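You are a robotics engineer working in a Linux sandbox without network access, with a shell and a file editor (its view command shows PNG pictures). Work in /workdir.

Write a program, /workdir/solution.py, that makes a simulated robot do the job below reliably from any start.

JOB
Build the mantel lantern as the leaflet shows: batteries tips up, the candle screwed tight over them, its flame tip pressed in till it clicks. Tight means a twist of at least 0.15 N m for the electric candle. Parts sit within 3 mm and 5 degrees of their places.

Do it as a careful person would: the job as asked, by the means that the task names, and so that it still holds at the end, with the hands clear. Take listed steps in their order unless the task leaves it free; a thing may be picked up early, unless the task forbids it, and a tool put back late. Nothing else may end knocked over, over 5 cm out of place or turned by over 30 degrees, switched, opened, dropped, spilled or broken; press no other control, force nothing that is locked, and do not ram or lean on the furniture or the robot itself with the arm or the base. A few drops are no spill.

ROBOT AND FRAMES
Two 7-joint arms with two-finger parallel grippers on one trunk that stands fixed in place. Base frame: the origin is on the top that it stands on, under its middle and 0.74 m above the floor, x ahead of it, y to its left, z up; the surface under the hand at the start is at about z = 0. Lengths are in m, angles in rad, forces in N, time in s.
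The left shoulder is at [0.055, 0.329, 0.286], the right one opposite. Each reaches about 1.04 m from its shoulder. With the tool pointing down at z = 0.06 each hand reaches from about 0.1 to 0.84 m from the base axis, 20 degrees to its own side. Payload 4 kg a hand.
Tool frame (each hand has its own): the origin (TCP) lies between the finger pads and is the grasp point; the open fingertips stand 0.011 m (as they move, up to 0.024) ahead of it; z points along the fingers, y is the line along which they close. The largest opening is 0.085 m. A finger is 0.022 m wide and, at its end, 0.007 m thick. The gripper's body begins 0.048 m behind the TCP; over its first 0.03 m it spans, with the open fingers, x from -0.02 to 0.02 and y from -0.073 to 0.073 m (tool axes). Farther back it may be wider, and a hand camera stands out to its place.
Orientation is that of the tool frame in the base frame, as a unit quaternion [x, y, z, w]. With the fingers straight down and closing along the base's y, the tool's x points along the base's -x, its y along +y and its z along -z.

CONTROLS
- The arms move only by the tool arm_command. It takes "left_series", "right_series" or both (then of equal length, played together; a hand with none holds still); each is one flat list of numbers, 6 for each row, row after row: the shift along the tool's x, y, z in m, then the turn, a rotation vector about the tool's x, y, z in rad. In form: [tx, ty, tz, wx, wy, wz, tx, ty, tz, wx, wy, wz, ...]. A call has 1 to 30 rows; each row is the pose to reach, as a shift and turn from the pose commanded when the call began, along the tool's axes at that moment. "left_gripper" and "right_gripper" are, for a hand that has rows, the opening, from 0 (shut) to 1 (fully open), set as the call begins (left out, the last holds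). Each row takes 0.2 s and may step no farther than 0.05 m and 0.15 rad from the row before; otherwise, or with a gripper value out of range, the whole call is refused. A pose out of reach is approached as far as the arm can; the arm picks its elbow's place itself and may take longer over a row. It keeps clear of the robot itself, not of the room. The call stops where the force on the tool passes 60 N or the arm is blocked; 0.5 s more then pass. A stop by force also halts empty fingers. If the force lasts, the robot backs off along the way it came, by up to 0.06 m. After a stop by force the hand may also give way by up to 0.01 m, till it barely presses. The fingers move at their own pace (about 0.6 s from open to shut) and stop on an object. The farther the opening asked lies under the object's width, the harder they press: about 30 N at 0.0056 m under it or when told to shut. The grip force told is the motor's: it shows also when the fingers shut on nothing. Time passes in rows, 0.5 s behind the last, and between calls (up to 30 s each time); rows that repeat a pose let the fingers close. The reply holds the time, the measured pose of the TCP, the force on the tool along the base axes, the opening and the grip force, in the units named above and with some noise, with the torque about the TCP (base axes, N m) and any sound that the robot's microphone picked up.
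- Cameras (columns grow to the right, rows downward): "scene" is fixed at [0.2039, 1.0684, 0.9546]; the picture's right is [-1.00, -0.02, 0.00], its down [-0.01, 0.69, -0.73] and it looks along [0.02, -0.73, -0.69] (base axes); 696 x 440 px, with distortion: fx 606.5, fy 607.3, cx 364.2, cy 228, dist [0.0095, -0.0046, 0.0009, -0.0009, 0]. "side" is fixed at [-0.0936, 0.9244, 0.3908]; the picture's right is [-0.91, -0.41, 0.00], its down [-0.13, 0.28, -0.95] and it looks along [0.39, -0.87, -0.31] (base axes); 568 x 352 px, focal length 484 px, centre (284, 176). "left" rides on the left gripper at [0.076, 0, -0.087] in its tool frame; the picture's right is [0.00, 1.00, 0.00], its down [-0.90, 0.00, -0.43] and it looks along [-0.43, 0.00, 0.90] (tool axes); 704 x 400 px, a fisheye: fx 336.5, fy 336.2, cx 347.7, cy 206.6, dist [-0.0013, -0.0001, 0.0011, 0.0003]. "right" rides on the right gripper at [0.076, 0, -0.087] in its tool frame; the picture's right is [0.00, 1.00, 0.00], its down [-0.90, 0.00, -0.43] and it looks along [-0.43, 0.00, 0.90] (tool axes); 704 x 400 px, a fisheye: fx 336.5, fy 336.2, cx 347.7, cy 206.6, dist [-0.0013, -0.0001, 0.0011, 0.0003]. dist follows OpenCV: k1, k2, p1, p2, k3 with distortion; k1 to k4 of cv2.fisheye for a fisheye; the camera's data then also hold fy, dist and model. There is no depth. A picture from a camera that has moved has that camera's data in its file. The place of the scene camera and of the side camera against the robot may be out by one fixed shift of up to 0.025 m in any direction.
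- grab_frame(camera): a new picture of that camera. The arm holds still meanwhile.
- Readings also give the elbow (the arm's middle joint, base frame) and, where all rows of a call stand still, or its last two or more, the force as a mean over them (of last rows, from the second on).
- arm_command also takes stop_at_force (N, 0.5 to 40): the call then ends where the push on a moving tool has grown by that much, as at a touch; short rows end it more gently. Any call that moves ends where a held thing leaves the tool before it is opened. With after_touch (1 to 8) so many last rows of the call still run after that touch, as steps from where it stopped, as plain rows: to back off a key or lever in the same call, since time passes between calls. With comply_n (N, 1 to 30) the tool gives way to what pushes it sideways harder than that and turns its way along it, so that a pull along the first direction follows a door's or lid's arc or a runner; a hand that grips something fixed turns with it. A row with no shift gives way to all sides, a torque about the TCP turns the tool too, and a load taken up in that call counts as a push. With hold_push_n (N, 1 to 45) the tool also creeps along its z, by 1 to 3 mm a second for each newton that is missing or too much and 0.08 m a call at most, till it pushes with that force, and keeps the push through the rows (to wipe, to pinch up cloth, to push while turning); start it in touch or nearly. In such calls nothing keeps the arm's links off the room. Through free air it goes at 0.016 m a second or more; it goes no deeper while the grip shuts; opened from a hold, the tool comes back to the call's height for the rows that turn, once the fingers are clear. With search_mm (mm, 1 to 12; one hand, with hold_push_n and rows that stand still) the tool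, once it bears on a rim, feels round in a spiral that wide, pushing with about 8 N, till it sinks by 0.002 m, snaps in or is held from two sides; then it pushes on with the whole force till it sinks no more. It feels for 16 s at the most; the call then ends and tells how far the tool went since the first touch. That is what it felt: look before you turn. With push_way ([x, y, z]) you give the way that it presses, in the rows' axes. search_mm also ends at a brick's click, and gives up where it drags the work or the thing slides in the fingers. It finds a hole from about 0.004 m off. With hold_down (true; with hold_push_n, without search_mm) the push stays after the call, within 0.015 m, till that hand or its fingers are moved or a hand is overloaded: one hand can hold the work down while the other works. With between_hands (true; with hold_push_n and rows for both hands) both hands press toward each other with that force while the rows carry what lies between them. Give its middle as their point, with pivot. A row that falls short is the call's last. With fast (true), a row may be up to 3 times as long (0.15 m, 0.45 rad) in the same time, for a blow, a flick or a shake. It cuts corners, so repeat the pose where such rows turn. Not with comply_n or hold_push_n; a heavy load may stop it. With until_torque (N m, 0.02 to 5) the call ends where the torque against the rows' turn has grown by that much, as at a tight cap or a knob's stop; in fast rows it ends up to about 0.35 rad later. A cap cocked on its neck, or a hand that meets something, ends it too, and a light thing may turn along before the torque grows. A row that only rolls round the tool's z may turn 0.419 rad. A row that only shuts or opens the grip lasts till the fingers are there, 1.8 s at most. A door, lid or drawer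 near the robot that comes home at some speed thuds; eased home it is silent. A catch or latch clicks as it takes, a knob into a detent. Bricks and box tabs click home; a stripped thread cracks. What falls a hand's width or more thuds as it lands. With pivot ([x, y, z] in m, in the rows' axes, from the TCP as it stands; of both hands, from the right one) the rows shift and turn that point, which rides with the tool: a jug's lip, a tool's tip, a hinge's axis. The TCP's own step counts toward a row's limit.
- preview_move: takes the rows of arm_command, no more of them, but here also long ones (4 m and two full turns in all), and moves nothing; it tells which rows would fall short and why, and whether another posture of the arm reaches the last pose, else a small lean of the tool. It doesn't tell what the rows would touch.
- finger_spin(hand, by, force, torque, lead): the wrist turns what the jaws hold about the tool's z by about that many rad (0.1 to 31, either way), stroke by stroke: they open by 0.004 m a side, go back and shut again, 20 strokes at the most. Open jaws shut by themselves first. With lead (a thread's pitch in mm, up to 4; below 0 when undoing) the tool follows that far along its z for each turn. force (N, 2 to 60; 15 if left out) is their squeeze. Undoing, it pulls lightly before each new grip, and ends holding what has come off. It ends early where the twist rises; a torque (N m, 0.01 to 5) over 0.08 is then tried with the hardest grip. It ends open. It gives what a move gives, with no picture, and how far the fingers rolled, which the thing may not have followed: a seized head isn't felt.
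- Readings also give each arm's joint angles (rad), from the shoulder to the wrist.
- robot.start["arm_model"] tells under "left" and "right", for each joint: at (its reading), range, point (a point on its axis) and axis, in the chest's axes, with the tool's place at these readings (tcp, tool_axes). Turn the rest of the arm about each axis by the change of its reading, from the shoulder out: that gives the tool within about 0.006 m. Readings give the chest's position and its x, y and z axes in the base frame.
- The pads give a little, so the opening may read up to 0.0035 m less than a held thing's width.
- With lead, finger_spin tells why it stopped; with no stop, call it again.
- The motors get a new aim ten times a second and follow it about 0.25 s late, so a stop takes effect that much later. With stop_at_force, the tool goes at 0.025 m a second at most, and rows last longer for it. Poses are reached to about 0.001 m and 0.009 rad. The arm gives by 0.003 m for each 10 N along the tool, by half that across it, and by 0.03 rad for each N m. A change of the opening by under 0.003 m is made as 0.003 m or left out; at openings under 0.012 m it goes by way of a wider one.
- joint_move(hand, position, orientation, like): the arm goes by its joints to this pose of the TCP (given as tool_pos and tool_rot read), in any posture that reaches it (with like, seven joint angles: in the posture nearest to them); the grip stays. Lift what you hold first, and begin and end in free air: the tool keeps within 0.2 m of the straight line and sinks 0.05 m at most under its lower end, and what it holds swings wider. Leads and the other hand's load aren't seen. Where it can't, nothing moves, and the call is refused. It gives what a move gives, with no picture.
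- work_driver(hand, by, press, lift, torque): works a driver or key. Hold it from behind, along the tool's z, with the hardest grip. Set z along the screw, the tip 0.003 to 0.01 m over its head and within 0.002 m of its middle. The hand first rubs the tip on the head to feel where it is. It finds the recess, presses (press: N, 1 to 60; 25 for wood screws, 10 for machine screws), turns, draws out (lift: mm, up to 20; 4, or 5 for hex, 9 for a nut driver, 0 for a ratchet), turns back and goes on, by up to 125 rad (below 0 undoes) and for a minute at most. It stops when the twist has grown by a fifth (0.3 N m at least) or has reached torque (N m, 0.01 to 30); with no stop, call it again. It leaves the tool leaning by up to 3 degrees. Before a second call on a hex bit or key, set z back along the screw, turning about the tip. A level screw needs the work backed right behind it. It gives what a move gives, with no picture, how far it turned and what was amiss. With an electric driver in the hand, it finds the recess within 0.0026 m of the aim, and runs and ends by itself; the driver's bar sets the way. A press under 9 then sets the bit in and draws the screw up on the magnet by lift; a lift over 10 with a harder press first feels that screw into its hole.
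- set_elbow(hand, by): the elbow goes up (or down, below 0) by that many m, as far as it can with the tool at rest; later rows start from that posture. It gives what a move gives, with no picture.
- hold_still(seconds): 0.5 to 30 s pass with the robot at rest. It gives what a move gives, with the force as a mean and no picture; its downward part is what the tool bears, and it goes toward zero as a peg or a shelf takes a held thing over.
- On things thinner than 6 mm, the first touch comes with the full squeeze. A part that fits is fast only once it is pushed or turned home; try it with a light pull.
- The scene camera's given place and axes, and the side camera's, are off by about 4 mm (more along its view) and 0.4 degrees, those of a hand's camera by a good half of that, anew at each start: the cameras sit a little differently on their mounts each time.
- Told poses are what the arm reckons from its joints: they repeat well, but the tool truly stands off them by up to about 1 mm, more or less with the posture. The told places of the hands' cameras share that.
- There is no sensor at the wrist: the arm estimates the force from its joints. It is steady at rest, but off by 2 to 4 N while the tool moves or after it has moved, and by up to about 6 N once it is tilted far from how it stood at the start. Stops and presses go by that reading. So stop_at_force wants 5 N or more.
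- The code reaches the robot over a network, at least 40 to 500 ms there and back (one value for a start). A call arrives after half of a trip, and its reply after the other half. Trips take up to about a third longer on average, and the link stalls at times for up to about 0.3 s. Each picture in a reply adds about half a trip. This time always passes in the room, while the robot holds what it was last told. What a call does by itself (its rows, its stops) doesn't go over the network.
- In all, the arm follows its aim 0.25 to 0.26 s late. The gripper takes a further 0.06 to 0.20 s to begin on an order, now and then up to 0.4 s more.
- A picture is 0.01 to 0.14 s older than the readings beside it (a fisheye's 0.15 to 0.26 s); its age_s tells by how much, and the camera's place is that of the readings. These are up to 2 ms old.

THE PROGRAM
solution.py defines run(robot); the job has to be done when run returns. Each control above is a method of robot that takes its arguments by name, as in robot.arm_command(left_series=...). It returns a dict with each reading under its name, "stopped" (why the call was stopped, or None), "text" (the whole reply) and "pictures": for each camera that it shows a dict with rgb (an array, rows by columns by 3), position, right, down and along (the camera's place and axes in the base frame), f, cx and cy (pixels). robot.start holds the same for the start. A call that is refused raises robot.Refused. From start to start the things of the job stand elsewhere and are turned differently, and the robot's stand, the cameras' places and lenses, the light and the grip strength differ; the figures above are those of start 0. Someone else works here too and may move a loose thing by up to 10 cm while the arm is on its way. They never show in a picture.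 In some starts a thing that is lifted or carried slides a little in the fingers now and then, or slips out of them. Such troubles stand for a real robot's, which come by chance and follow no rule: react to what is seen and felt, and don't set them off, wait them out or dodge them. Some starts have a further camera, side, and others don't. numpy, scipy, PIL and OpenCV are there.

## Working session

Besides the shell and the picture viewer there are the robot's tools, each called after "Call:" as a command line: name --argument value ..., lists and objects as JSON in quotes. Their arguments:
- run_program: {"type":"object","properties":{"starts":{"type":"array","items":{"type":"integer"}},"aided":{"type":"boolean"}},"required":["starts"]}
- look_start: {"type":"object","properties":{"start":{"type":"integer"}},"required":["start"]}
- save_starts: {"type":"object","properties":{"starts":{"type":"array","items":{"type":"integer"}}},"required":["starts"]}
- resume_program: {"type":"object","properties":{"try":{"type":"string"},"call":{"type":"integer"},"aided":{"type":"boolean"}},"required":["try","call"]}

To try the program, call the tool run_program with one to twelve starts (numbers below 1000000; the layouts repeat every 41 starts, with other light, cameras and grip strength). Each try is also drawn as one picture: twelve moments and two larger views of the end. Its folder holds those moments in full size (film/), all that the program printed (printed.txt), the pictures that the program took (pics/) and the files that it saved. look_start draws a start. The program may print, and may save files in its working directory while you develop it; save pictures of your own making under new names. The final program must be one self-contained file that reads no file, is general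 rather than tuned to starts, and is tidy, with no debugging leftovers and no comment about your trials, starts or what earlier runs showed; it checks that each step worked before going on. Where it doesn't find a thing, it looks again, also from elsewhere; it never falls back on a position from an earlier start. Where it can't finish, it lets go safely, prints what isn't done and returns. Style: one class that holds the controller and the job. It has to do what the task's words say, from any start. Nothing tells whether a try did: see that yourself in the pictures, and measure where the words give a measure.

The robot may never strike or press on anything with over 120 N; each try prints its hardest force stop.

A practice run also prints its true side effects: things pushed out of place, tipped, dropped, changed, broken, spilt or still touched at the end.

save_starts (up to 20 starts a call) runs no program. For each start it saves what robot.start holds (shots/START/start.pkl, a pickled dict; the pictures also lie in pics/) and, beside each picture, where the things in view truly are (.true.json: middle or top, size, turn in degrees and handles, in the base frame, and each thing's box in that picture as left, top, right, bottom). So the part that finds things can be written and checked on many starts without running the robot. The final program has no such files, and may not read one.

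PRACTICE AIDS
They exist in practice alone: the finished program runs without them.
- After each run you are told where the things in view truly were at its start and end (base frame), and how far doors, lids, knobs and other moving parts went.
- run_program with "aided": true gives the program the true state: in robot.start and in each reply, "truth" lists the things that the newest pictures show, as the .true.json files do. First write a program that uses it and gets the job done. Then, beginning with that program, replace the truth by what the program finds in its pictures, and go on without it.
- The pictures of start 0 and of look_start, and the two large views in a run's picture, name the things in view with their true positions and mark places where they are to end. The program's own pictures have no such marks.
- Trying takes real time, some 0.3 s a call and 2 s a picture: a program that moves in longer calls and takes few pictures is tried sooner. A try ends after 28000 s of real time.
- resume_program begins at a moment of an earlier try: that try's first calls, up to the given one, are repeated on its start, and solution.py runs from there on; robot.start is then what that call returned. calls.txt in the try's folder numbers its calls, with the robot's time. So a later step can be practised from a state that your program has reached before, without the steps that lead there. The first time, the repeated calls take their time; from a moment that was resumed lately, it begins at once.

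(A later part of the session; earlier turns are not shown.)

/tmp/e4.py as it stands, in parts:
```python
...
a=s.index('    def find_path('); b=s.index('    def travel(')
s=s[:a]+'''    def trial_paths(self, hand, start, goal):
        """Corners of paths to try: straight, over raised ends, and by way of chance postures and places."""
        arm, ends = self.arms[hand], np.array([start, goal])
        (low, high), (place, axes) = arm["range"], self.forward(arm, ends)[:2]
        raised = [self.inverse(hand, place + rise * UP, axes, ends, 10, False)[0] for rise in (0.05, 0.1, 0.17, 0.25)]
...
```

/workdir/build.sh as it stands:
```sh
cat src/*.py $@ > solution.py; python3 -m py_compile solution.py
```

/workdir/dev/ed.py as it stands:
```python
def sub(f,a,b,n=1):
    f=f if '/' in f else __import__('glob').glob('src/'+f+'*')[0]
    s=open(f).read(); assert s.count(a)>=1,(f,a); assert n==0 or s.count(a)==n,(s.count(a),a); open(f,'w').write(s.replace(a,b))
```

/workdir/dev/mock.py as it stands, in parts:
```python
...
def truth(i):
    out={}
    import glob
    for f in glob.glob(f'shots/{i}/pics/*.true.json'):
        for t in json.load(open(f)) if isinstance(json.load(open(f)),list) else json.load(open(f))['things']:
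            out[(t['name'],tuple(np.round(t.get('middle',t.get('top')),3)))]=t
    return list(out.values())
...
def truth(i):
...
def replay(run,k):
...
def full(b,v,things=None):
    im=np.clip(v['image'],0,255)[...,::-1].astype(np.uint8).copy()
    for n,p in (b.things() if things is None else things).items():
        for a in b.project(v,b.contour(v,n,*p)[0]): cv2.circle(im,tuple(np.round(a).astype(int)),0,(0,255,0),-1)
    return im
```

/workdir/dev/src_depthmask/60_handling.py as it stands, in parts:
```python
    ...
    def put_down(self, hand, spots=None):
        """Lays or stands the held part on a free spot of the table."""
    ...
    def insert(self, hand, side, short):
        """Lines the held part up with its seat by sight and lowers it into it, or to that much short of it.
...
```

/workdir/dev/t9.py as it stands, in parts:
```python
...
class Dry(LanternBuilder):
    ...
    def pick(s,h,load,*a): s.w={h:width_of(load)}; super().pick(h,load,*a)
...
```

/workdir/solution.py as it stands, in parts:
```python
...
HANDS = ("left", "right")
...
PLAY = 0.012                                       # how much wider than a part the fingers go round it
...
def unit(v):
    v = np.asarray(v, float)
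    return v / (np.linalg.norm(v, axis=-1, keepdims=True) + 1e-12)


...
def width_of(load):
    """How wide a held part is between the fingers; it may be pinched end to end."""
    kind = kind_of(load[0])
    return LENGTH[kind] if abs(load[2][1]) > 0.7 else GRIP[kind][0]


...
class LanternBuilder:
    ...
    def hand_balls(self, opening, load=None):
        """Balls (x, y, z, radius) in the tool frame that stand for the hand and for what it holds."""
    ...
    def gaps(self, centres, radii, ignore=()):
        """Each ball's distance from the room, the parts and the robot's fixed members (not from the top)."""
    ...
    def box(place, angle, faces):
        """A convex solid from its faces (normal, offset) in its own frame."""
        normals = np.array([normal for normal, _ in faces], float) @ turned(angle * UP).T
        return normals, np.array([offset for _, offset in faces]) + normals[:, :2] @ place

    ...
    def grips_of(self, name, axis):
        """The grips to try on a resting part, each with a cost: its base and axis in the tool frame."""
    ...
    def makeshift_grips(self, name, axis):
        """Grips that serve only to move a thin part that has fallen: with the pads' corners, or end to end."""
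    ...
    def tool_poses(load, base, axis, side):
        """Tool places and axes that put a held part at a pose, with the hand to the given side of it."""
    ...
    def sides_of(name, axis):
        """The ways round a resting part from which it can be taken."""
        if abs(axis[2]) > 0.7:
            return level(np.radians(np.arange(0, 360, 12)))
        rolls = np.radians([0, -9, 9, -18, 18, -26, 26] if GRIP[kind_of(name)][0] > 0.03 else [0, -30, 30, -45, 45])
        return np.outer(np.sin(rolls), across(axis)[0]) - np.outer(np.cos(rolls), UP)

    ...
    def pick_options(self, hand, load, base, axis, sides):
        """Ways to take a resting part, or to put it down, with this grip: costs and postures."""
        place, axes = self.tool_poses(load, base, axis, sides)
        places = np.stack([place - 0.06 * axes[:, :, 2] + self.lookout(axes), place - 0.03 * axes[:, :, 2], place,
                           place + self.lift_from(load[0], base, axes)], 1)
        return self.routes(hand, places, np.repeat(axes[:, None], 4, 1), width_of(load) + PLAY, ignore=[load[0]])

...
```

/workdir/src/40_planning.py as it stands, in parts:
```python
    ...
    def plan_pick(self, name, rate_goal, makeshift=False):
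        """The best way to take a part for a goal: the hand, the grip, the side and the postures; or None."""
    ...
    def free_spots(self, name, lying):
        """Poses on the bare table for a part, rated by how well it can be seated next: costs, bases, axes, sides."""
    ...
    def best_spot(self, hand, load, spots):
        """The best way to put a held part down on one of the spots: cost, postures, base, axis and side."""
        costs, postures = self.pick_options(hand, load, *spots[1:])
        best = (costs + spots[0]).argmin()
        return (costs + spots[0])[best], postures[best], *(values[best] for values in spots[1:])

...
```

Call:
run_program --starts '[233,209,211,212,215,218,224,227,225,205,206,207]'

```text
start 233: the program ran to its end; ended at 779 s after 414 calls; force stops 0; side effects: none; picture: runs/041_start233/film.png
truly, at the start (base frame, m): lantern foot middle [0.218, -0.345, 0.025], turned 103.0 degrees; battery middle [0.119, 0.168, 0.025], turned -73.0 degrees; battery middle [0.408, 0.264, 0.025], turned -66.0 degrees; frosted glass chimney middle [0.36, -0.258, 0.068], turned 1.0 degrees; lantern roof middle [0.233, -0.122, 0.025], turned 0.0 degrees; electric candle middle [0.028, 0.117, 0.023], turned 144.0 degrees; flame tip middle [0.265, -0.219, 0.007], turned -70.0 degrees; leaflet middle [0.562, -0.267, 0.133], turned -101.0 degrees; parts block middle [0.24, 0.035, 0.009], turned -90.0 degrees
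truly, at the end (base frame, m): lantern foot middle [0.218, -0.345, 0.025], turned 101.0 degrees; battery middle [0.22, -0.354, 0.045], turned -109.0 degrees; battery middle [0.217, -0.337, 0.045], turned -128.0 degrees; frosted glass chimney middle [0.217, -0.345, 0.088], turned -59.0 degrees; lantern roof middle [0.218, -0.345, 0.171], turned -54.0 degrees; electric candle middle [0.218, -0.345, 0.058], turned -53.0 degrees; flame tip middle [0.218, -0.345, 0.107], turned -66.0 degrees; parts block middle [0.24, 0.035, 0.009], turned -90.0 degrees; leaflet middle [0.562, -0.267, 0.133], turned -101.0 degrees
Setback: the battery 2 slipped out of the fingers
Setback: the flame is not where it was
The lantern is built.

start 209: the program ran to its end; ended at 653 s after 389 calls; force stops 0; side effects: none; picture: runs/041_start209/film.png
truly, at the start (base frame, m): lantern foot middle [0.448, -0.013, 0.025], turned -99.0 degrees; battery middle [0.76, -0.063, 0.025], turned 175.0 degrees; battery middle [0.553, -0.031, 0.025], turned -61.0 degrees; frosted glass chimney middle [0.061, 0.168, 0.068], turned 24.0 degrees; lantern roof middle [0.284, 0.025, 0.025], turned -122.0 degrees; electric candle middle [0.574, 0.276, 0.023], turned -103.0 degrees; flame tip middle [0.629, -0.043, 0.007], turned -4.0 degrees; leaflet middle [0.52, -0.277, 0.133], turned 164.0 degrees; parts block middle [0.635, 0.06, 0.009], turned 180.0 degrees
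truly, at the end (base frame, m): lantern foot middle [0.448, -0.013, 0.025], turned -102.0 degrees; battery middle [0.447, -0.021, 0.045], turned -79.0 degrees; battery middle [0.45, -0.005, 0.045], turned -72.0 degrees; frosted glass chimney middle [0.449, -0.012, 0.088], turned -31.0 degrees; lantern roof middle [0.449, -0.012, 0.171], turned -93.0 degrees; electric candle middle [0.448, -0.013, 0.058], turned 63.0 degrees; flame tip middle [0.448, -0.013, 0.107], turned 58.0 degrees; leaflet middle [0.52, -0.277, 0.133], turned 164.0 degrees; parts block middle [0.635, 0.06, 0.009], turned 180.0 degrees
Setback: the flame is not where it was
Setback: the flame does not stand in its seat
The lantern is built.

start 211: the program ran to its end; ended at 831 s after 471 calls; force stops 0; side effects: none; picture: runs/041_start211/film.png
truly, at the start (base frame, m): lantern foot middle [0.26, -0.038, 0.025], turned 158.0 degrees; battery middle [0.376, 0.269, 0.025], turned -142.0 degrees; battery middle [0.408, 0.124, 0.025], turned -176.0 degrees; frosted glass chimney middle [0.24, -0.235, 0.068], turned -51.0 degrees; lantern roof middle [0.377, -0.242, 0.025], turned 63.0 degrees; electric candle middle [0.316, 0.393, 0.023], turned -153.0 degrees; flame tip middle [0.295, 0.178, 0.007], turned -58.0 degrees; leaflet middle [0.563, 0.008, 0.133], turned -85.0 degrees; parts block middle [0.24, 0.185, 0.009], turned -90.0 degrees
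truly, at the end (base frame, m): lantern foot middle [0.259, -0.038, 0.025], turned 155.0 degrees; battery middle [0.251, -0.034, 0.045], turned 167.0 degrees; battery middle [0.267, -0.041, 0.045], turned 81.0 degrees; frosted glass chimney middle [0.259, -0.038, 0.088], turned -31.0 degrees; lantern roof middle [0.259, -0.037, 0.171], turned 84.0 degrees; electric candle middle [0.259, -0.038, 0.058], turned 27.0 degrees; flame tip middle [0.259, -0.038, 0.107], turned 76.0 degrees; parts block middle [0.24, 0.185, 0.009], turned -90.0 degrees; leaflet middle [0.563, 0.008, 0.133], turned -85.0 degrees
Setback: the battery 2 slipped out of the fingers
Setback: the chimney slipped out of the fingers
Setback: the chimney does not sit in the fingers as it did
The lantern is built.

start 212: the program ran to its end; ended at 665 s after 386 calls; force stops 0; side effects: none; picture: runs/041_start212/film.png
truly, at the start (base frame, m): lantern foot middle [0.282, -0.135, 0.025], turned 47.0 degrees; battery middle [0.101, -0.145, 0.025], turned -40.0 degrees; battery middle [0.146, 0.099, 0.025], turned -22.0 degrees; frosted glass chimney middle [0.307, -0.435, 0.068], turned 30.0 degrees; lantern roof middle [0.136, -0.217, 0.025], turned -102.0 degrees; electric candle middle [0.14, -0.024, 0.023], turned -137.0 degrees; flame tip middle [0.196, 0.165, 0.007], turned -4.0 degrees; leaflet middle [0.553, -0.268, 0.133], turned -110.0 degrees
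truly, at the end (base frame, m): lantern foot middle [0.282, -0.135, 0.025], turned 47.0 degrees; battery middle [0.288, -0.129, 0.045], turned -20.0 degrees; battery middle [0.276, -0.141, 0.045], turned 26.0 degrees; frosted glass chimney middle [0.282, -0.135, 0.088], turned 87.0 degrees; lantern roof middle [0.282, -0.136, 0.171], turned -87.0 degrees; electric candle middle [0.282, -0.135, 0.058], turned 60.0 degrees; flame tip middle [0.282, -0.135, 0.107], turned 117.0 degrees; leaflet middle [0.553, -0.268, 0.133], turned -110.0 degrees; parts block middle [0.24, 0.035, 0.009], turned -90.0 degrees
Setback: the candle is not where it was
The lantern is built.

start 215: the program ran to its end; ended at 749 s after 357 calls; force stops 0; side effects: none; picture: runs/041_start215/film.png
truly, at the start (base frame, m): lantern foot middle [0.263, -0.065, 0.025], turned -18.0 degrees; battery middle [0.14, 0.055, 0.025], turned -159.0 degrees; battery middle [0.164, 0.162, 0.025], turned 12.0 degrees; frosted glass chimney middle [0.061, -0.131, 0.068], turned 44.0 degrees; lantern roof middle [0.397, -0.314, 0.025], turned -78.0 degrees; electric candle middle [0.363, 0.162, 0.023], turned -21.0 degrees; flame tip middle [0.335, -0.214, 0.007], turned -56.0 degrees; leaflet middle [0.572, -0.12, 0.133], turned -90.0 degrees
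truly, at the end (base frame, m): lantern foot middle [0.263, -0.065, 0.025], turned -21.0 degrees; battery middle [0.271, -0.068, 0.045], turned 169.0 degrees; battery middle [0.254, -0.062, 0.045], turned -15.0 degrees; frosted glass chimney middle [0.263, -0.066, 0.088], turned 76.0 degrees; lantern roof middle [0.263, -0.066, 0.171], turned -26.0 degrees; electric candle middle [0.263, -0.065, 0.058], turned -20.0 degrees; flame tip middle [0.263, -0.065, 0.107], turned -41.0 degrees; parts block middle [0.24, 0.135, 0.009], turned -90.0 degrees; leaflet middle [0.572, -0.12, 0.133], turned -90.0 degrees
The lantern is built.

start 218: the program ran to its end; ended at 731 s after 404 calls; force stops 0; side effects: none; picture: runs/041_start218/film.png
truly, at the start (base frame, m): lantern foot middle [0.219, -0.135, 0.025], turned 152.0 degrees; battery middle [0.405, 0.048, 0.025], turned 50.0 degrees; battery middle [0.288, -0.031, 0.025], turned 78.0 degrees; frosted glass chimney middle [0.146, -0.426, 0.068], turned -171.0 degrees; lantern roof middle [0.238, -0.282, 0.025], turned 26.0 degrees; electric candle middle [0.254, 0.195, 0.023], turned -158.0 degrees; flame tip middle [0.3, 0.159, 0.007], turned -134.0 degrees; leaflet middle [0.512, -0.282, 0.133], turned -106.0 degrees; parts block middle [0.24, 0.035, 0.009], turned -90.0 degrees
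truly, at the end (base frame, m): lantern foot middle [0.219, -0.136, 0.025], turned 150.0 degrees; frosted glass chimney middle [0.219, -0.137, 0.088], turned -123.0 degrees; lantern roof middle [0.219, -0.137, 0.171], turned 14.0 degrees; electric candle middle [0.219, -0.136, 0.058], turned 6.0 degrees; flame tip middle [0.219, -0.136, 0.107], turned 61.0 degrees; parts block middle [0.24, 0.035, 0.009], turned -90.0 degrees; leaflet middle [0.512, -0.282, 0.133], turned -106.0 degrees
Setback: the battery 2 slipped out of the fingers
Setback: the candle does not sit in the fingers as it did
The lantern is built.

start 224: the program ran to its end; ended at 967 s after 444 calls; force stops 0; side effects: none; picture: runs/041_start224/film.png
truly, at the start (base frame, m): lantern foot middle [0.311, -0.135, 0.025], turned -127.0 degrees; battery middle [0.246, 0.022, 0.025], turned 85.0 degrees; battery middle [0.169, 0.163, 0.025], turned -143.0 degrees; frosted glass chimney middle [0.387, -0.31, 0.068], turned -171.0 degrees; lantern roof middle [0.358, 0.141, 0.025], turned -5.0 degrees; electric candle middle [0.211, 0.354, 0.023], turned 146.0 degrees; flame tip middle [0.143, -0.148, 0.007], turned 117.0 degrees; leaflet middle [0.571, -0.154, 0.133], turned -84.0 degrees; parts block middle [0.24, 0.135, 0.009], turned -90.0 degrees
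truly, at the end (base frame, m): lantern foot middle [0.246, -0.203, 0.025], turned -125.0 degrees; battery middle [0.241, -0.21, 0.045], turned 63.0 degrees; battery middle [0.25, -0.196, 0.045], turned 139.0 degrees; frosted glass chimney middle [0.246, -0.203, 0.088], turned 157.0 degrees; lantern roof middle [0.247, -0.203, 0.171], turned 91.0 degrees; electric candle middle [0.246, -0.203, 0.058], turned 46.0 degrees; flame tip middle [0.246, -0.203, 0.107], turned 59.0 degrees; parts block middle [0.24, 0.135, 0.009], turned -90.0 degrees; leaflet middle [0.571, -0.154, 0.133], turned -84.0 degrees
Setback: the battery 1 slipped out of the fingers
Setback: the foot is not where it was
The lantern is built.

start 227: the program ran to its end; ended at 757 s after 405 calls; force stops 0; side effects: none; picture: runs/041_start227/film.png
truly, at the start (base frame, m): lantern foot middle [0.24, -0.094, 0.025], turned 32.0 degrees; battery middle [0.06, 0.145, 0.025], turned -140.0 degrees; battery middle [0.125, -0.054, 0.025], turned -104.0 degrees; frosted glass chimney middle [0.221, -0.365, 0.068], turned 61.0 degrees; lantern roof middle [0.051, -0.169, 0.025], turned -90.0 degrees; electric candle middle [0.323, 0.267, 0.023], turned -107.0 degrees; flame tip middle [0.27, 0.052, 0.007], turned 166.0 degrees; leaflet middle [0.472, -0.199, 0.133], turned -82.0 degrees; parts block middle [0.19, 0.085, 0.009], turned -90.0 degrees
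truly, at the end (base frame, m): lantern foot middle [0.24, -0.094, 0.025], turned 29.0 degrees; battery middle [0.232, -0.098, 0.045], turned -74.0 degrees; battery middle [0.247, -0.09, 0.045], turned -91.0 degrees; frosted glass chimney middle [0.239, -0.094, 0.088], turned 80.0 degrees; lantern roof middle [0.24, -0.094, 0.171], turned -63.0 degrees; electric candle middle [0.24, -0.094, 0.058], turned -169.0 degrees; flame tip middle [0.24, -0.094, 0.107], turned -70.0 degrees; leaflet middle [0.472, -0.199, 0.133], turned -82.0 degrees; parts block middle [0.19, 0.085, 0.009], turned -90.0 degrees
Setback: the candle is not where it was
Setback: the chimney does not sit in the fingers as it did
Setback: the chimney does not sit in the fingers as it did
The lantern is built.

start 225: the program ran to its end; ended at 616 s after 370 calls; force stops 0; side effects: none; picture: runs/041_start225/film.png
truly, at the start (base frame, m): lantern foot middle [0.308, -0.161, 0.025], turned -109.0 degrees; battery middle [0.344, -0.065, 0.025], turned 94.0 degrees; battery middle [0.143, -0.149, 0.025], turned -129.0 degrees; frosted glass chimney middle [0.294, -0.41, 0.068], turned 64.0 degrees; lantern roof middle [0.216, -0.3, 0.025], turned -25.0 degrees; electric candle middle [0.146, -0.042, 0.023], turned -2.0 degrees; flame tip middle [0.211, 0.24, 0.007], turned 156.0 degrees; leaflet middle [0.549, -0.195, 0.133], turned -85.0 degrees; parts block middle [0.24, 0.035, 0.009], turned -90.0 degrees
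truly, at the end (base frame, m): lantern foot middle [0.308, -0.161, 0.025], turned -109.0 degrees; battery middle [0.312, -0.153, 0.045], turned 94.0 degrees; battery middle [0.306, -0.169, 0.045], turned -97.0 degrees; frosted glass chimney middle [0.309, -0.162, 0.088], turned 119.0 degrees; lantern roof middle [0.309, -0.163, 0.171], turned -45.0 degrees; electric candle middle [0.308, -0.161, 0.058], turned 95.0 degrees; flame tip middle [0.308, -0.161, 0.107], turned 84.0 degrees; parts block middle [0.24, 0.035, 0.009], turned -90.0 degrees; leaflet middle [0.549, -0.195, 0.133], turned -85.0 degrees
The lantern is built.

start 205: the program ran to its end; ended at 195 s after 99 calls; force stops 0; side effects: none; picture: runs/041_start205/film.png
truly, at the start (base frame, m): lantern foot middle [0.232, 0.047, 0.025], turned -64.0 degrees; battery middle [0.185, 0.339, 0.025], turned 109.0 degrees; battery middle [0.339, 0.154, 0.025], turned -171.0 degrees; frosted glass chimney middle [0.187, -0.176, 0.068], turned -12.0 degrees; lantern roof middle [0.287, -0.173, 0.025], turned 106.0 degrees; electric candle middle [0.297, 0.491, 0.023], turned 13.0 degrees; flame tip middle [0.334, 0.399, 0.007], turned 98.0 degrees; leaflet middle [0.486, 0.001, 0.133], turned -88.0 degrees; parts block middle [0.24, 0.235, 0.009], turned -90.0 degrees
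truly, at the end (base frame, m): lantern foot middle [0.232, 0.047, 0.025], turned -64.0 degrees; battery middle [0.185, 0.339, 0.025], turned 109.0 degrees; battery middle [0.372, 0.093, 0.007], turned 164.0 degrees; frosted glass chimney middle [0.187, -0.176, 0.068], turned -12.0 degrees; lantern roof middle [0.287, -0.173, 0.025], turned 106.0 degrees; electric candle middle [0.297, 0.491, 0.023], turned 13.0 degrees; flame tip middle [0.334, 0.399, 0.007], turned 98.0 degrees; parts block middle [0.24, 0.235, 0.009], turned -90.0 degrees; leaflet middle [0.486, 0.001, 0.133], turned -88.0 degrees
Setback: the battery 1 slipped out of the fingers
Setback: the battery 1 is not where it was
Setback: the battery 1 cannot be taken
Setback: the battery 1 cannot be taken
Setback: the battery 1 cannot be taken
Setback: the battery 1 cannot be taken
Setback: the battery 1 cannot be taken
Setback: the battery 1 cannot be taken
Setback: the battery 1 cannot be taken
Setback: the battery 1 cannot be taken
Setback: the battery 1 cannot be taken
Setback: the battery 1 cannot be taken
Not done: battery 1, battery 2, candle, flame, chimney, roof (the battery 1 cannot be taken).

start 206: the program ran to its end; ended at 710 s after 380 calls; force stops 0; side effects: none; picture: runs/041_start206/film.png
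truly, at the start (base frame, m): lantern foot middle [0.429, 0.123, 0.025], turned 5.0 degrees; battery middle [0.67, 0.109, 0.007], turned -4.0 degrees; battery middle [0.826, -0.089, 0.025], turned -136.0 degrees; frosted glass chimney middle [0.347, -0.06, 0.068], turned 142.0 degrees; lantern roof middle [0.191, 0.138, 0.025], turned 22.0 degrees; electric candle middle [0.639, 0.217, 0.023], turned -163.0 degrees; flame tip middle [0.291, 0.14, 0.007], turned 132.0 degrees; leaflet middle [0.473, -0.287, 0.133], turned -180.0 degrees; parts block middle [0.638, 0.052, 0.009], turned 152.0 degrees
truly, at the end (base frame, m): lantern foot middle [0.429, 0.124, 0.025], turned 3.0 degrees; battery middle [0.437, 0.124, 0.045], turned -149.0 degrees; battery middle [0.42, 0.123, 0.045], turned -154.0 degrees; frosted glass chimney middle [0.429, 0.124, 0.088], turned 166.0 degrees; lantern roof middle [0.43, 0.125, 0.171], turned -6.0 degrees; electric candle middle [0.429, 0.124, 0.058], turned -148.0 degrees; flame tip middle [0.429, 0.124, 0.107], turned -14.0 degrees; parts block middle [0.638, 0.052, 0.009], turned 152.0 degrees; leaflet middle [0.473, -0.287, 0.133], turned -180.0 degrees
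Setback: the fingers did not close on the flame
Setback: the flame is not where it was
The lantern is built.

start 207: the program ran to its end; ended at 608 s after 363 calls; force stops 0; side effects: none; picture: runs/041_start207/film.png
truly, at the start (base frame, m): lantern foot middle [0.331, -0.157, 0.025], turned 144.0 degrees; battery middle [0.087, -0.018, 0.025], turned 87.0 degrees; battery middle [0.151, -0.292, 0.025], turned -92.0 degrees; frosted glass chimney middle [0.381, -0.431, 0.068], turned 151.0 degrees; lantern roof middle [0.269, -0.332, 0.025], turned 173.0 degrees; electric candle middle [0.293, 0.216, 0.023], turned 122.0 degrees; flame tip middle [0.138, -0.182, 0.007], turned -95.0 degrees; leaflet middle [0.563, -0.208, 0.133], turned -88.0 degrees; parts block middle [0.24, 0.035, 0.009], turned -90.0 degrees
truly, at the end (base frame, m): lantern foot middle [0.331, -0.157, 0.025], turned 141.0 degrees; battery middle [0.337, -0.162, 0.045], turned 42.0 degrees; battery middle [0.324, -0.152, 0.045], turned -173.0 degrees; frosted glass chimney middle [0.331, -0.158, 0.088], turned -157.0 degrees; lantern roof middle [0.331, -0.158, 0.171], turned -172.0 degrees; electric candle middle [0.331, -0.157, 0.058], turned 154.0 degrees; flame tip middle [0.331, -0.157, 0.107], turned 69.0 degrees; parts block middle [0.24, 0.035, 0.009], turned -90.0 degrees; leaflet middle [0.563, -0.208, 0.133], turned -88.0 degrees
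The lantern is built.
```

```bash
cd /workdir; grep -v "view " runs/041_start205/log.txt | tail -n 45 | cut -c1-170; ls runs/041_start205 runs/041_start205/pics | head -60 | tr '\n' ' '; cat dev/mock.py
```

```text
[177] refit battery 1 [ 0.1719  0.3773  0.0068  0.3218 -0.9468  0.    ] 0.131 0.2169
[177] Setback: the battery 1 is not where it was
[194] refit battery 1 [ 0.3791  0.1163  0.0068 -0.2669 -0.9637  0.    ] 0.7109 0.7396
[194] refit battery 1 [ 0.3695  0.0874 -0.      0.      0.      1.    ] 0.5687 0.5575
[194] block 0.744 [0.24  0.236] 4.7124
[194] plan battery 1 inf
[194] plan battery 1 inf
[194] plan battery 1 inf
[194] Setback: the battery 1 cannot be taken
[194] plan battery 1 inf
[194] plan battery 1 inf
[194] plan battery 1 inf
[194] Setback: the battery 1 cannot be taken
[194] plan battery 1 inf
[194] plan battery 1 inf
[194] plan battery 1 inf
[194] Setback: the battery 1 cannot be taken
[194] plan battery 1 inf
[194] plan battery 1 inf
[194] plan battery 1 inf
[194] Setback: the battery 1 cannot be taken
[194] plan battery 1 inf
[194] plan battery 1 inf
[194] plan battery 1 inf
[194] Setback: the battery 1 cannot be taken
[194] plan battery 1 inf
[194] plan battery 1 inf
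[194] plan battery 1 inf
[194] Setback: the battery 1 cannot be taken
[194] plan battery 1 inf
[194] plan battery 1 inf
[194] plan battery 1 inf
[194] Setback: the battery 1 cannot be taken
[194] plan battery 1 inf
[194] plan battery 1 inf
[194] plan battery 1 inf
[194] Setback: the battery 1 cannot be taken
[194] plan battery 1 inf
[194] plan battery 1 inf
[194] plan battery 1 inf
[194] Setback: the battery 1 cannot be taken
[194] plan battery 1 inf
[194] plan battery 1 inf
[194] plan battery 1 inf
[194] Setback: the battery 1 cannot be taken
runs/041_start205: calls.txt film film.png log.txt pics printed.txt solution.py view_001.pkl view_002.pkl view_003.pkl view_004.pkl view_005.pkl view_006.pkl view_007.pkl view_008.pkl view_009.pkl view_010.pkl view_011.pkl view_012.pkl view_013.pkl view_014.pkl view_015.pkl view_016.pkl view_017.pkl view_018.pkl view_019.pkl view_020.pkl view_021.pkl view_022.pkl view_023.pkl view_024.pkl view_025.pkl  runs/041_start205/pics: 000_left.json 000_left.png 000_right.json 000_right.png 000_scene.json 000_scene.png 000_side.json 000_side.png 007_right.json 007_right.png 011_right.json 011_right.png 015_right.json 015_right.png 020_left.json 020_left.png 024_left.json 024_left.png 028_left.json 028_left.png 035_left.json 035_left.png 039_left.json 039_left.png 042_left.json import sys,pickle,time,json; sys.path.insert(0,'.'); sys.path.insert(0,'dev')
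import numpy as np
from scipy.spatial.transform import Rotation
np.set_printoptions(precision=4,suppress=True,linewidth=170)
class Mock:
    "kinematics only"
    class Refused(Exception): pass
    def __init__(s,i):
        s.i=i; s.start=pickle.load(open(f'shots/{i}/start.pkl','rb')); s.b=None; s.log=[]
    def put(s,h,q):
        p,R=s.b.forward(s.b.arms[h],np.array([q]))[:2]
        return {h+'_tool_pos':p[0].tolist(),h+'_tool_rot':Rotation.from_matrix(R[0]).as_quat().tolist(),h+'_joint angles':list(q),'stopped':None,'text':''}
    def joint_move(s,hand,position,orientation,like):
        s.log.append(('jm',hand,np.round(position,3))); return s.put(hand,np.array(like))
    def arm_command(s,**k):
        out={'stopped':None,'text':''}
        for h in('left','right'):
            if h+'_series' in k:
                p,R=s.b.pose(h); q=s.b.joints(h)
                for r in np.reshape(k[h+'_series'],(-1,6)):
                    q=s.b.inverse(h,(p+R@r[:3])[None],(R@Rotation.from_rotvec(r[3:]).as_matrix())[None],q[None],8,False)[0][0]
                out.update(s.put(h,q))
                if h+'_gripper' in k: out[h+'_grip_width']=k[h+'_gripper']*.085
        return out
    def grab_frame(s,camera): return {'pictures':{}}
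def truth(i):
    out={}
    import glob
    for f in glob.glob(f'shots/{i}/pics/*.true.json'):
        for t in json.load(open(f)) if isinstance(json.load(open(f)),list) else json.load(open(f))['things']:
            out[(t['name'],tuple(np.round(t.get('middle',t.get('top')),3)))]=t
    return list(out.values())
import glob,cv2
def truth(i):
    th={}
    for f in glob.glob(f'shots/{i}/pics/*.true.json'):
        for t in json.load(open(f))['things']: th[(t['name'],tuple(t['centre']))]=t
    out={}; nb=0
    for (n,c),t in sorted(th.items()):
        n={'tip':'flame'}.get(n.split()[-1],n.split()[-1]); c=np.array(c); y=np.radians(t['yaw'])
        if n=='battery': nb+=1; n=f'battery {nb}'
        if n in('leaflet','block'): out[n]=(c,y); continue
        L={'foot':.05,'battery':.05,'candle':.076,'flame':.045,'chimney':.135,'roof':.05}[n.split()[0]]
        a=np.array([0,0,1.])
        if t['tilt']>45:
            y+={'candle':np.pi,'flame':-np.pi/2,'battery':np.pi}[n.split()[0]]; a=np.array([np.cos(y),np.sin(y),0])
        out[n]=(c-a*L/2,a)
    if i==22: out['block']=(np.array([.19,.085,.009]),-np.pi/2)
    return out
def loadpic(f):
    p=json.load(open(f.replace('.png','.json'))); p['rgb']=cv2.imread(f)[:,:,::-1].copy(); return p
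SURVEYS={int(d.split('start')[1]):d for d in sorted(glob.glob('runs/01[45]_start*'))}
def survey_pics(i):
    return [f for f in sorted(glob.glob(SURVEYS[i]+'/pics/*.png')) if 'left' in f or 'right' in f]
def view_of(b,f,opening=None):
    "offline view from a saved hand picture"
    CAMERA_AT=np.array([.076,0,-.087])
    p=loadpic(f); h='left' if 'left' in f.split('/')[-1] else 'right'
    A=Rotation.from_matrix(np.column_stack([p['right'],p['down'],p['along']])).as_matrix()
    M=np.array([[0,-.902,-.4317],[1,0,0],[0,-.4317,.902]]); R=Rotation.from_matrix(A@M.T).as_matrix()
    b.state[h+'_tool_pos']=p['position']-R@CAMERA_AT; b.state[h+'_tool_rot']=Rotation.from_matrix(R).as_quat()
    if opening is not None: b.state[h+'_grip_width']=opening
    return b.read_picture(h,p)
def survey_views(i):
    from solution import LanternBuilder
    r=Mock(i); b=r.b=LanternBuilder(r); F=survey_pics(i)
    V=[view_of(b,f) for f in F[:2]]
    for h in('left','right'): b.state[h+'_joint angles']=[0.6,0.1,0.3,1.5,0,1.5,0]
    return b,V+[view_of(b,f,0.) for f in F[2:]]
def overlay(b,v,name,pose,size=200,pad=12):
    from solution import LENGTH,kind_of
    P,_=b.contour(v,name,*pose); tip=b.project(v,pose[0]+pose[1]*LENGTH[kind_of(name)]); uv=np.vstack([b.project(v,P),tip]); c=(uv.max(0)+uv.min(0))/2; n=int((uv.max(0)-uv.min(0)).max())+2*pad
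    im=np.clip(v['image'],0,255)[...,::-1].astype(np.uint8); s=size/n
    im=cv2.resize(cv2.getRectSubPix(np.ascontiguousarray(im),(n,n),tuple(map(float,c))),(size,size),interpolation=cv2.INTER_CUBIC)
    for k,a in enumerate(uv): cv2.circle(im,tuple(np.round((a-c)*s+size/2-.5).astype(int)),3 if k==len(uv)-1 else 1 if size>250 else 0,(0,0,255) if k==len(uv)-1 else (0,255,0),-1)
    return im
def true_world(i):
    from solution import LanternBuilder,level,UP
    r=Mock(i); b=r.b=LanternBuilder(r); T=truth(i); b.room={'behind':b.convex([level(0.0)],[-0.24])}; b.calibrated={'left','right'}
    c,y=T.pop('leaflet'); b.room['leaflet']=b.box(c[:2],y,[((1,0,0),.218),((-1,0,0),.218),((0,0,1),.272),((0,1,0),.1),((0,-.891,.454),.093),((0,0,-1),0)])
    back=round((y+np.pi/2)/(np.pi/2))%4
    b.room['wall']=b.convex([-level(back*np.pi/2)],[-(.45 if back else (.75 if c[0]>.5 else .68))])
    for k,o in enumerate({0:(.73,min(.64,.64+c[1]),None,.73),1:(1.03,.43,.13,None),3:(1.03,None,.13,.43)}[back]):
        if o: b.room[f'board {k}']=b.convex([-level(k*np.pi/2),UP],[-o,.17])
    if 'block' in T:
        c,y=T.pop('block'); b.enter_block(c[:2],y)
    b.parts=T
    b.bore_angle=[np.radians(t['yaw']) for f in glob.glob(f'shots/{i}/pics/*.true.json') for t in json.load(open(f))['things'] if t['name']=='lantern foot'][0]
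    for h in('left','right'): b.state.update(r.put(h,[0.6,0.1,0.3,1.5,0,1.5,0]))
    return b
def replay(run,k):
    "builder state and view at view number k of a run"
    from solution import LanternBuilder
    run=sorted(glob.glob(f'runs/{run}*'),key=len)[0]; i=int(run.split('start')[1])%41
    r=Mock(i if i<30 else 0); b=r.b=getattr(replay,'b',None) or LanternBuilder(r); replay.b=b; b.note=lambda *w:print(*[np.round(np.hstack(x),4) if isinstance(x,(tuple,np.ndarray)) else x for x in w])
    d=pickle.load(open(f'{run}/view_{k:03d}.pkl','rb')); h=d.pop('hand'); b.rays={}
    for n,v in d.items(): setattr(b,n,v)
    if b.bore_angle is None: b.bore_angle=0.
    f=[f for f in sorted(glob.glob(run+'/pics/*.png'),key=lambda f:int(f.split('/')[-1].split('_')[0])) if '/000_' not in f][k-1]
    v=b.read_picture(h,loadpic(f))
    if 'leaflet' in b.room: b.cover_leaflet(v)
    return b,v
def full(b,v,things=None):
    im=np.clip(v['image'],0,255)[...,::-1].astype(np.uint8).copy()
    for n,p in (b.things() if things is None else things).items():
        for a in b.project(v,b.contour(v,n,*p)[0]): cv2.circle(im,tuple(np.round(a).astype(int)),0,(0,255,0),-1)
    return im
```

View /workdir/runs/041_start205/film.png

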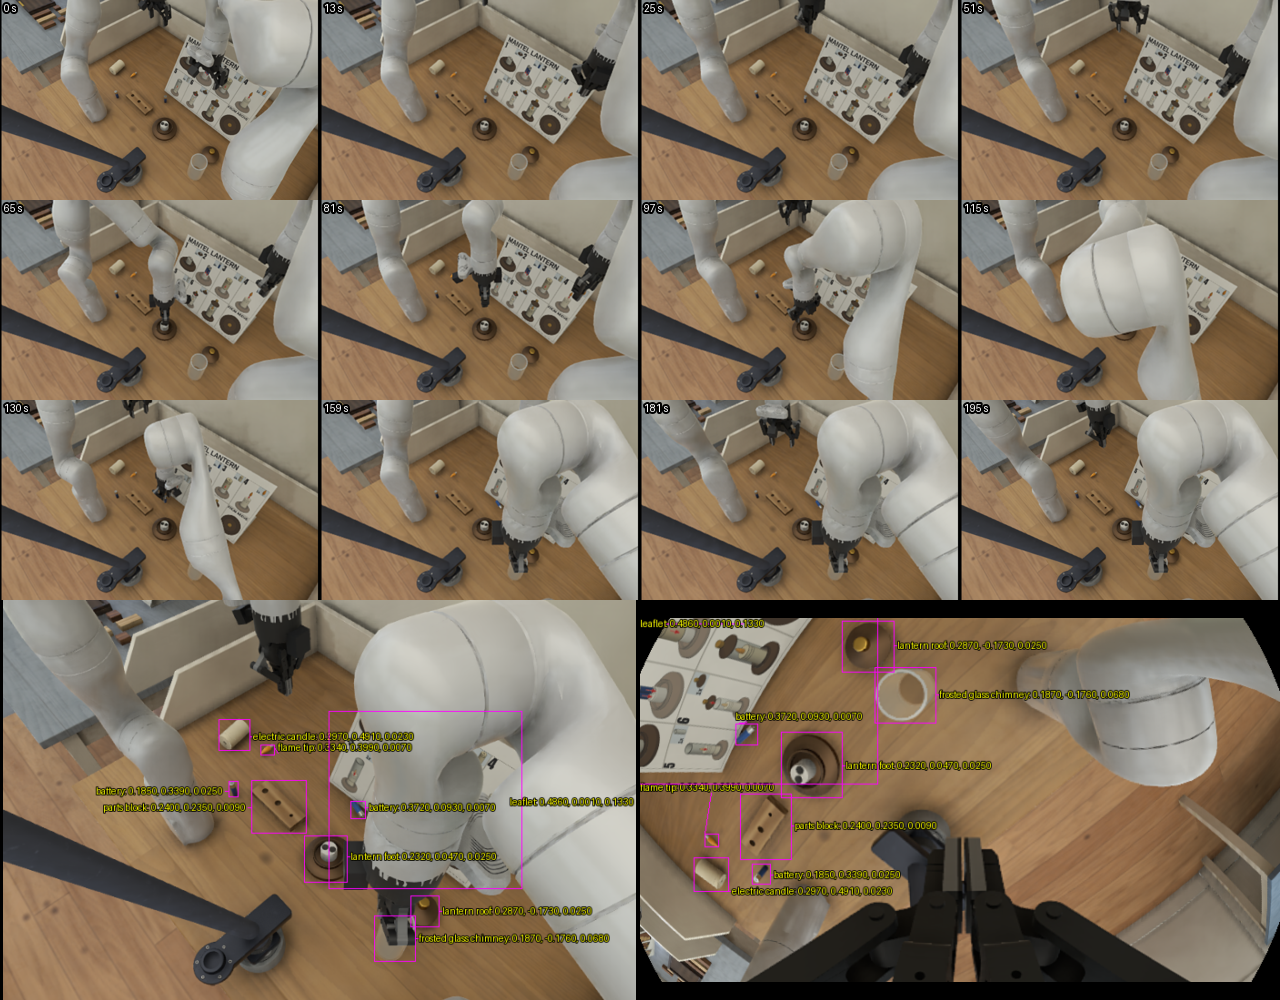

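```bash
cd /workdir; cat > dev/t37.py <<'E'
from mock import *
from solution import *
b,v=replay('041_start205',25)
name='battery 1'; b.parts[name]=(np.array([.3791,.1163,.0068]),unit([-.2669,-.9637,0])); b.missing={}
N,O=b.room['leaflet']; print(N[4],O[4])
base,axis=b.parts[name]
for p in(base,base+.05*axis): print('model gap of axis end',(N@p-O).max())
c,y=truth(0)['leaflet']; T=b.box(c[:2],y,[((0,-.891,.454),.086)]); print('true face',[float((T[0]@p-T[1]).max()) for p in(base,base+.05*axis)],np.degrees(y))
sides=b.sides_of(name,axis)
for cost,load in list(b.grips_of(name,axis))+list(b.makeshift_grips(name,axis)):
    P,A=b.tool_poses(load,base,axis,sides); balls=b.hand_balls(width_of(load)+PLAY)
    print(np.round(load[1],3),np.round(load[2],2),[round(1000*float(b.gaps(p+balls[:,:3]@a.T,balls[:,3],[name]).min())) for p,a in zip(P,A)],[round(1000*float((p+balls[:,:3]@a.T)[:,2].__sub__(balls[:,3]).min())) for p,a in zip(P,A)],[np.round(b.pick_options(h,load,base,axis,sides)[0].min(),1) for h in HANDS])
cv2.imwrite('v/a.png',cv2.resize(full(b,v),None,fx=1.6,fy=1.6))
E
python3 dev/t37.py 2>&1 | tail -n 30 | cut -c1-170; grep -v "view " runs/041_start205/log.txt | sed -n '/plan battery 1/,$p' | head -24 | cut -c1-170; cat dev/t20.py
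```

```text
[-0.8898 -0.0466  0.454 ] -0.3385427740011677
model gap of axis end -0.0011084373466655473
model gap of axis end 0.013012922991777587
true face [0.008691771987741792, 0.022073570482516625] -88.0
[-0.039  0.     0.032] [ 0.96  0.   -0.28] [-8, -2, -47, -3, -95] [1, -7, -7, -10, -10] [np.float64(inf), np.float64(inf)]
[-0.04   0.     0.027] [ 0.98  0.   -0.17] [-9, -3, -51, 1, -98] [1, -7, -7, -10, -10] [np.float64(inf), np.float64(inf)]
[-0.041  0.     0.022] [ 1.    0.   -0.07] [-10, -5, -54, -1, -96] [1, -7, -7, -10, -10] [np.float64(inf), np.float64(inf)]
[-0.041  0.     0.016] [1.   0.   0.07] [-10, -6, -58, -2, -104] [1, -7, -7, -10, -10] [np.float64(inf), np.float64(inf)]
[-0.04   0.     0.011] [0.97 0.   0.22] [-13, -5, -66, -2, -103] [1, -7, -7, -10, -10] [np.float64(inf), np.float64(inf)]
[-0.039  0.     0.008] [0.94 0.   0.34] [-16, -5, -74, -1, -104] [1, -7, -7, -10, -10] [np.float64(inf), np.float64(inf)]
[-0.011  0.     0.038] [ 0.71  0.   -0.71] [-11, -7, -39, -16, -58] [2, -6, -6, -9, -9] [np.float64(inf), np.float64(inf)]
[-0.013  0.     0.032] [ 0.87  0.   -0.5 ] [-13, -7, -47, -4, -80] [2, -6, -6, -9, -9] [np.float64(inf), np.float64(inf)]
[-0.03   0.     0.007] [0.87 0.   0.5 ] [-24, -7, -85, -3, -111] [2, -6, -6, -9, -9] [np.float64(inf), np.float64(inf)]
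[-0.025  0.     0.002] [0.71 0.   0.71] [-36, -7, -81, -3, -92] [2, -6, -6, -9, -9] [np.float64(inf), np.float64(inf)]
[0.    0.025 0.015] [ 0. -1.  0.] [-11, -12, -53, -10, -103] [2, -1, -1, -3, -3] [np.float64(inf), np.float64(inf)]
[-0.005  0.025  0.015] [ 0. -1.  0.] [-10, -9, -48, -9, -99] [2, -4, 1, -6, 1] [np.float64(inf), np.float64(inf)]
[0.005 0.025 0.015] [ 0. -1.  0.] [-15, -14, -57, -12, -108] [2, 1, -4, 1, -6] [np.float64(inf), np.float64(inf)]
[-0.007  0.025  0.017] [ 0. -1.  0.] [-8, -7, -46, -7, -98] [4, -3, 4, -6, 4] [np.float64(inf), np.float64(inf)]
[0.007 0.025 0.017] [ 0. -1.  0.] [-16, -14, -59, -10, -108] [4, 4, -3, 4, -6] [np.float64(inf), np.float64(inf)]
[ 0.    -0.025  0.015] [0. 1. 0.] [-37, -12, -93, -10, -103] [2, -1, -1, -3, -3] [np.float64(inf), np.float64(inf)]
[-0.005 -0.025  0.015] [0. 1. 0.] [-41, -14, -93, -12, -108] [2, 1, -4, 1, -6] [np.float64(inf), np.float64(inf)]
[ 0.005 -0.025  0.015] [0. 1. 0.] [-33, -9, -95, -9, -99] [2, -4, 1, -6, 1] [np.float64(inf), np.float64(inf)]
[-0.007 -0.025  0.017] [0. 1. 0.] [-42, -14, -94, -10, -108] [4, 4, -3, 4, -6] [np.float64(inf), np.float64(inf)]
[ 0.007 -0.025  0.017] [0. 1. 0.] [-30, -7, -93, -7, -98] [4, -3, 4, -6, 4] [np.float64(inf), np.float64(inf)]
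[110] plan battery 1 2.4045 right [ 0.  0. -1.] [-0.1045 -0.9945  0.    ]
[120] block 0.5416 [0.2346 0.2326] 4.8869
[120] refit battery 1 [ 0.3392  0.1531 -0.      0.      0.      1.    ] 0.589 0.7696
[126] block 0.5159 [0.2732 0.2051] 5.5851
[126] refit battery 1 [0.3396 0.1532 0.     0.     0.     1.    ] 0.5799 0.7605
[130] grasp [-0.0006 -0.0002 -0.0006]
[135] !! joint_move None stopped (right hand): the held thing left the tool; the commanded pose is now the measured one
[135] Setback: the battery 1 slipped out of the fingers
[164] refit battery 1 [ 0.1856  0.3319  0.0068 -0.2844  0.9587  0.    ] 0.7213 1.003
[164] block 0.7617 [0.238 0.236] 4.7124
[164] plan battery 1 inf
[164] plan battery 1 inf
[164] plan battery 1 11.3102 left [0. 1. 0.] [-0.4794 -0.1422 -0.866 ]
[177] block 0.915 [0.2396 0.2379] 4.7124
[177] refit battery 1 [ 0.185   0.3318  0.0068 -0.2802  0.9599  0.    ] 0.0772 0.0466
[177] refit battery 1 [ 0.1719  0.3773  0.0068  0.3218 -0.9468  0.    ] 0.131 0.2169
[177] Setback: the battery 1 is not where it was
[194] refit battery 1 [ 0.3791  0.1163  0.0068 -0.2669 -0.9637  0.    ] 0.7109 0.7396
[194] refit battery 1 [ 0.3695  0.0874 -0.      0.      0.      1.    ] 0.5687 0.5575
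[194] block 0.744 [0.24  0.236] 4.7124
[194] plan battery 1 inf
[194] plan battery 1 inf
[194] plan battery 1 inf
[194] Setback: the battery 1 cannot be taken
# dry stress run: parts moved, turned and toppled at random.  python3 dev/t20.py layout:seed ...
import os; os.environ['OMP_NUM_THREADS']=os.environ['OPENBLAS_NUM_THREADS']='1'
import sys,io,contextlib; args=sys.argv[1:]; sys.argv=sys.argv[:1]
from t9 import *
def jumble(b,rng,names,topple):
    for n in names:
        base,ax=b.parts[n]; k=kind_of(n); mid=middle_of(n,(base,ax))
        for _ in range(300):
            m=mid+level(rng.uniform(0,7))*rng.uniform(.03,.1); lying=abs(ax[2])<.7 or (k=='battery' and topple)
            a=level(rng.uniform(0,7)) if lying else UP; m[2]=SECTION[k][0][:,0].max() if lying else LENGTH[k]/2
            pose=m-a*LENGTH[k]/2,a; R=max(s[0] for s in SOLID[k])
            P=np.array([pose[0]+a*LENGTH[k]*t for t in(0.1,.5,.9)]); P[:,2]=.011
            if b.gaps(P,R,[n]).min()>.015 and P[:,0].min()>.03 and P[:,0].max()<.88: b.parts[n]=pose; break
for a in args:
    i,seed=map(int,a.split(':')); b=true_world(i); t=time.time(); b.o=''; b.w={}; b.bores_known=True; rng=np.random.default_rng(seed*100+i)
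    if seed==99: b.parts['battery 1']=np.array([.3614,.0776,.0068]),unit([-.62,-.78,0])
    elif seed: jumble(b,rng,['foot']*(seed%2)+['battery 1','battery 2','candle','flame'],rng.random()<.7)
    b.order_batteries(); ok='ok'
    note=b.note; b.note=lambda *w:(setattr(b,'o',b.o+f' !!{str(w[1])[:40]}!!') if w[0]=='Setback:' else note(*w))
    with contextlib.redirect_stdout(io.StringIO()):
        for n in STEPS:
            try: b.persist(b.install,n)
            except Setback as e: ok='FAIL '+n; break
    print(a,ok,b.parts['foot'][0][:2].round(2),b.o,'t%.0f'%(time.time()-t),flush=True)
```

```bash
cd /workdir; python3 - <<'E'
import sys; sys.path.insert(0,'dev')
from ed import sub
sub('10','''        self.blocked = [] ''','''        self.leeway = 0.0                                    # how far the fingertips may reach into things' margins
        self.blocked = [] ''')
sub('10','''        return gap - radii

''','''        return gap - radii + self.leeway * (radii < 0.008)

''')
sub('70','''            spots = self.free_spots(name, name not in ("chimney", "roof"))
            detour = self.plan_pick(name, lambda hand, load: self.best_spot(hand, load, spots), makeshift=True)
            if detour:
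                self.pick(*detour)
                self.put_down(detour[0], spots)
                plan = self.plan_pick(name, self.best_seating)
        if not plan:
''','''            self.move_aside(name)
            plan = self.plan_pick(name, self.best_seating)
        if not plan:
''')
sub('60','''    def shift_block(self, name):''','''    def move_aside(self, name):
        """Moves a part to a better spot; where nothing else serves, the fingertips may brush what it lies against."""
        spots = self.free_spots(name, name not in ("chimney", "roof"))
        try:
            for self.leeway in (0.0, 0.004, 0.008, 0.012, 0.016):
                plan = self.plan_pick(name, lambda hand, load: self.best_spot(hand, load, spots), makeshift=True)
                if plan:
                    self.pick(*plan)
                    break
        finally:
            self.leeway = 0.0
        if plan:
            self.put_down(plan[0], spots)

    def shift_block(self, name):''')
E
./build.sh; cat dev/t9.py | head -40; cat dev/res.py
```

```text
from mock import *
import solution
from solution import *
# dry run with a blind mock: pictures and fits are replaced by the truth
class Dry(LanternBuilder):
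    def look(s,h): return {'hand':h}
    def find_block(s,*a): pass
    def best_views(s,*a): return [1]
    def confirm(s,n,v): return s.parts[n]
    def measure(s,h,t=False): return s.seat_of(s.held[h][0])
    def inspect(s,h,n,l=0): return s.parts[n][0][2]
    def note(s,*a):
        if a[0]=='plan': s.o+=' %s:%s'%(a[1][:2],'-' if not np.isfinite(a[2]) else '%s%.0f/%.1f'%(a[3][0],np.degrees(np.arctan2(a[4][0],-a[4][2])),a[2]))
        if a[0]=='watcher': s.o+=' w%.0f'%a[3]
        if a[0]=='put down': s.o+=' PUT%.1f'%a[2]
    def shift_block(s,n): s.o+=' SHIFT'; super().shift_block(n)
    def opening(s,h): return max(s.state[h+'_grip_width'],s.w.get(h,0))
    def pick(s,h,load,*a): s.w={h:width_of(load)}; super().pick(h,load,*a)
    def let_go(s,h): s.w={}; super().let_go(h)
    def move(s,h,place=None,*a,**k):
        if k.get('stop_at_force')==40: place=place+.004*UP; r=super().move(h,place,*a,**k); r['heard']='snap'; return r
        return super().move(h,place,*a,**k)
solution.LanternBuilder=Dry
Mock.finger_spin=lambda s,**k:{'stopped':'rose to the torque','text':'','fingers rolled':1,'strokes':1}
for a in sys.argv[1:]:
    b=true_world(int(a.strip('f'))); t=time.time(); b.o=''; b.w={}; b.bores_known=True
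    if 'f' in a: p=b.parts['flame']; b.parts['flame']=p[0]+.045*p[1],-p[1]
    for n in STEPS:
        for k in range(2):
            try: b.install(n); break
            except Setback as e: b.o+=f' !!{e}!!'; b.withdraw(); b.restless=.3
        else: break
        b.restless=0
    print(a,b.o,'t%.0f'%(time.time()-t),flush=True)
# python3 dev/res.py run view : solution.py that goes on from the believed state at that view (practice only)
import sys,pickle,base64,glob
d=pickle.load(open(f'runs/{sys.argv[1]}/view_{int(sys.argv[2]):03d}.pkl','rb')); d.pop('hand'); st=d.pop('state'); d['arm_model']=st['arm_model']
s=''.join(open(f).read() for f in sorted(glob.glob('src/*.py')))
s=s[:s.index('def run(robot)')]+f'''def run(robot):
    import pickle,base64
    d=pickle.loads(base64.b64decode({base64.b64encode(pickle.dumps(d))!r}))
    robot.start.setdefault("arm_model",d.pop("arm_model"))
    b=LanternBuilder(robot)
    for k,v in d.items(): setattr(b,k,v)
    try:
        for n in STEPS:
            if n not in b.seated: b.persist(b.install,n)
        print("built")
    except Setback as e: print("not done",e)
    b.persist(b.clear_hands,tries=3)
'''
open('solution.py','w').write(s)
```

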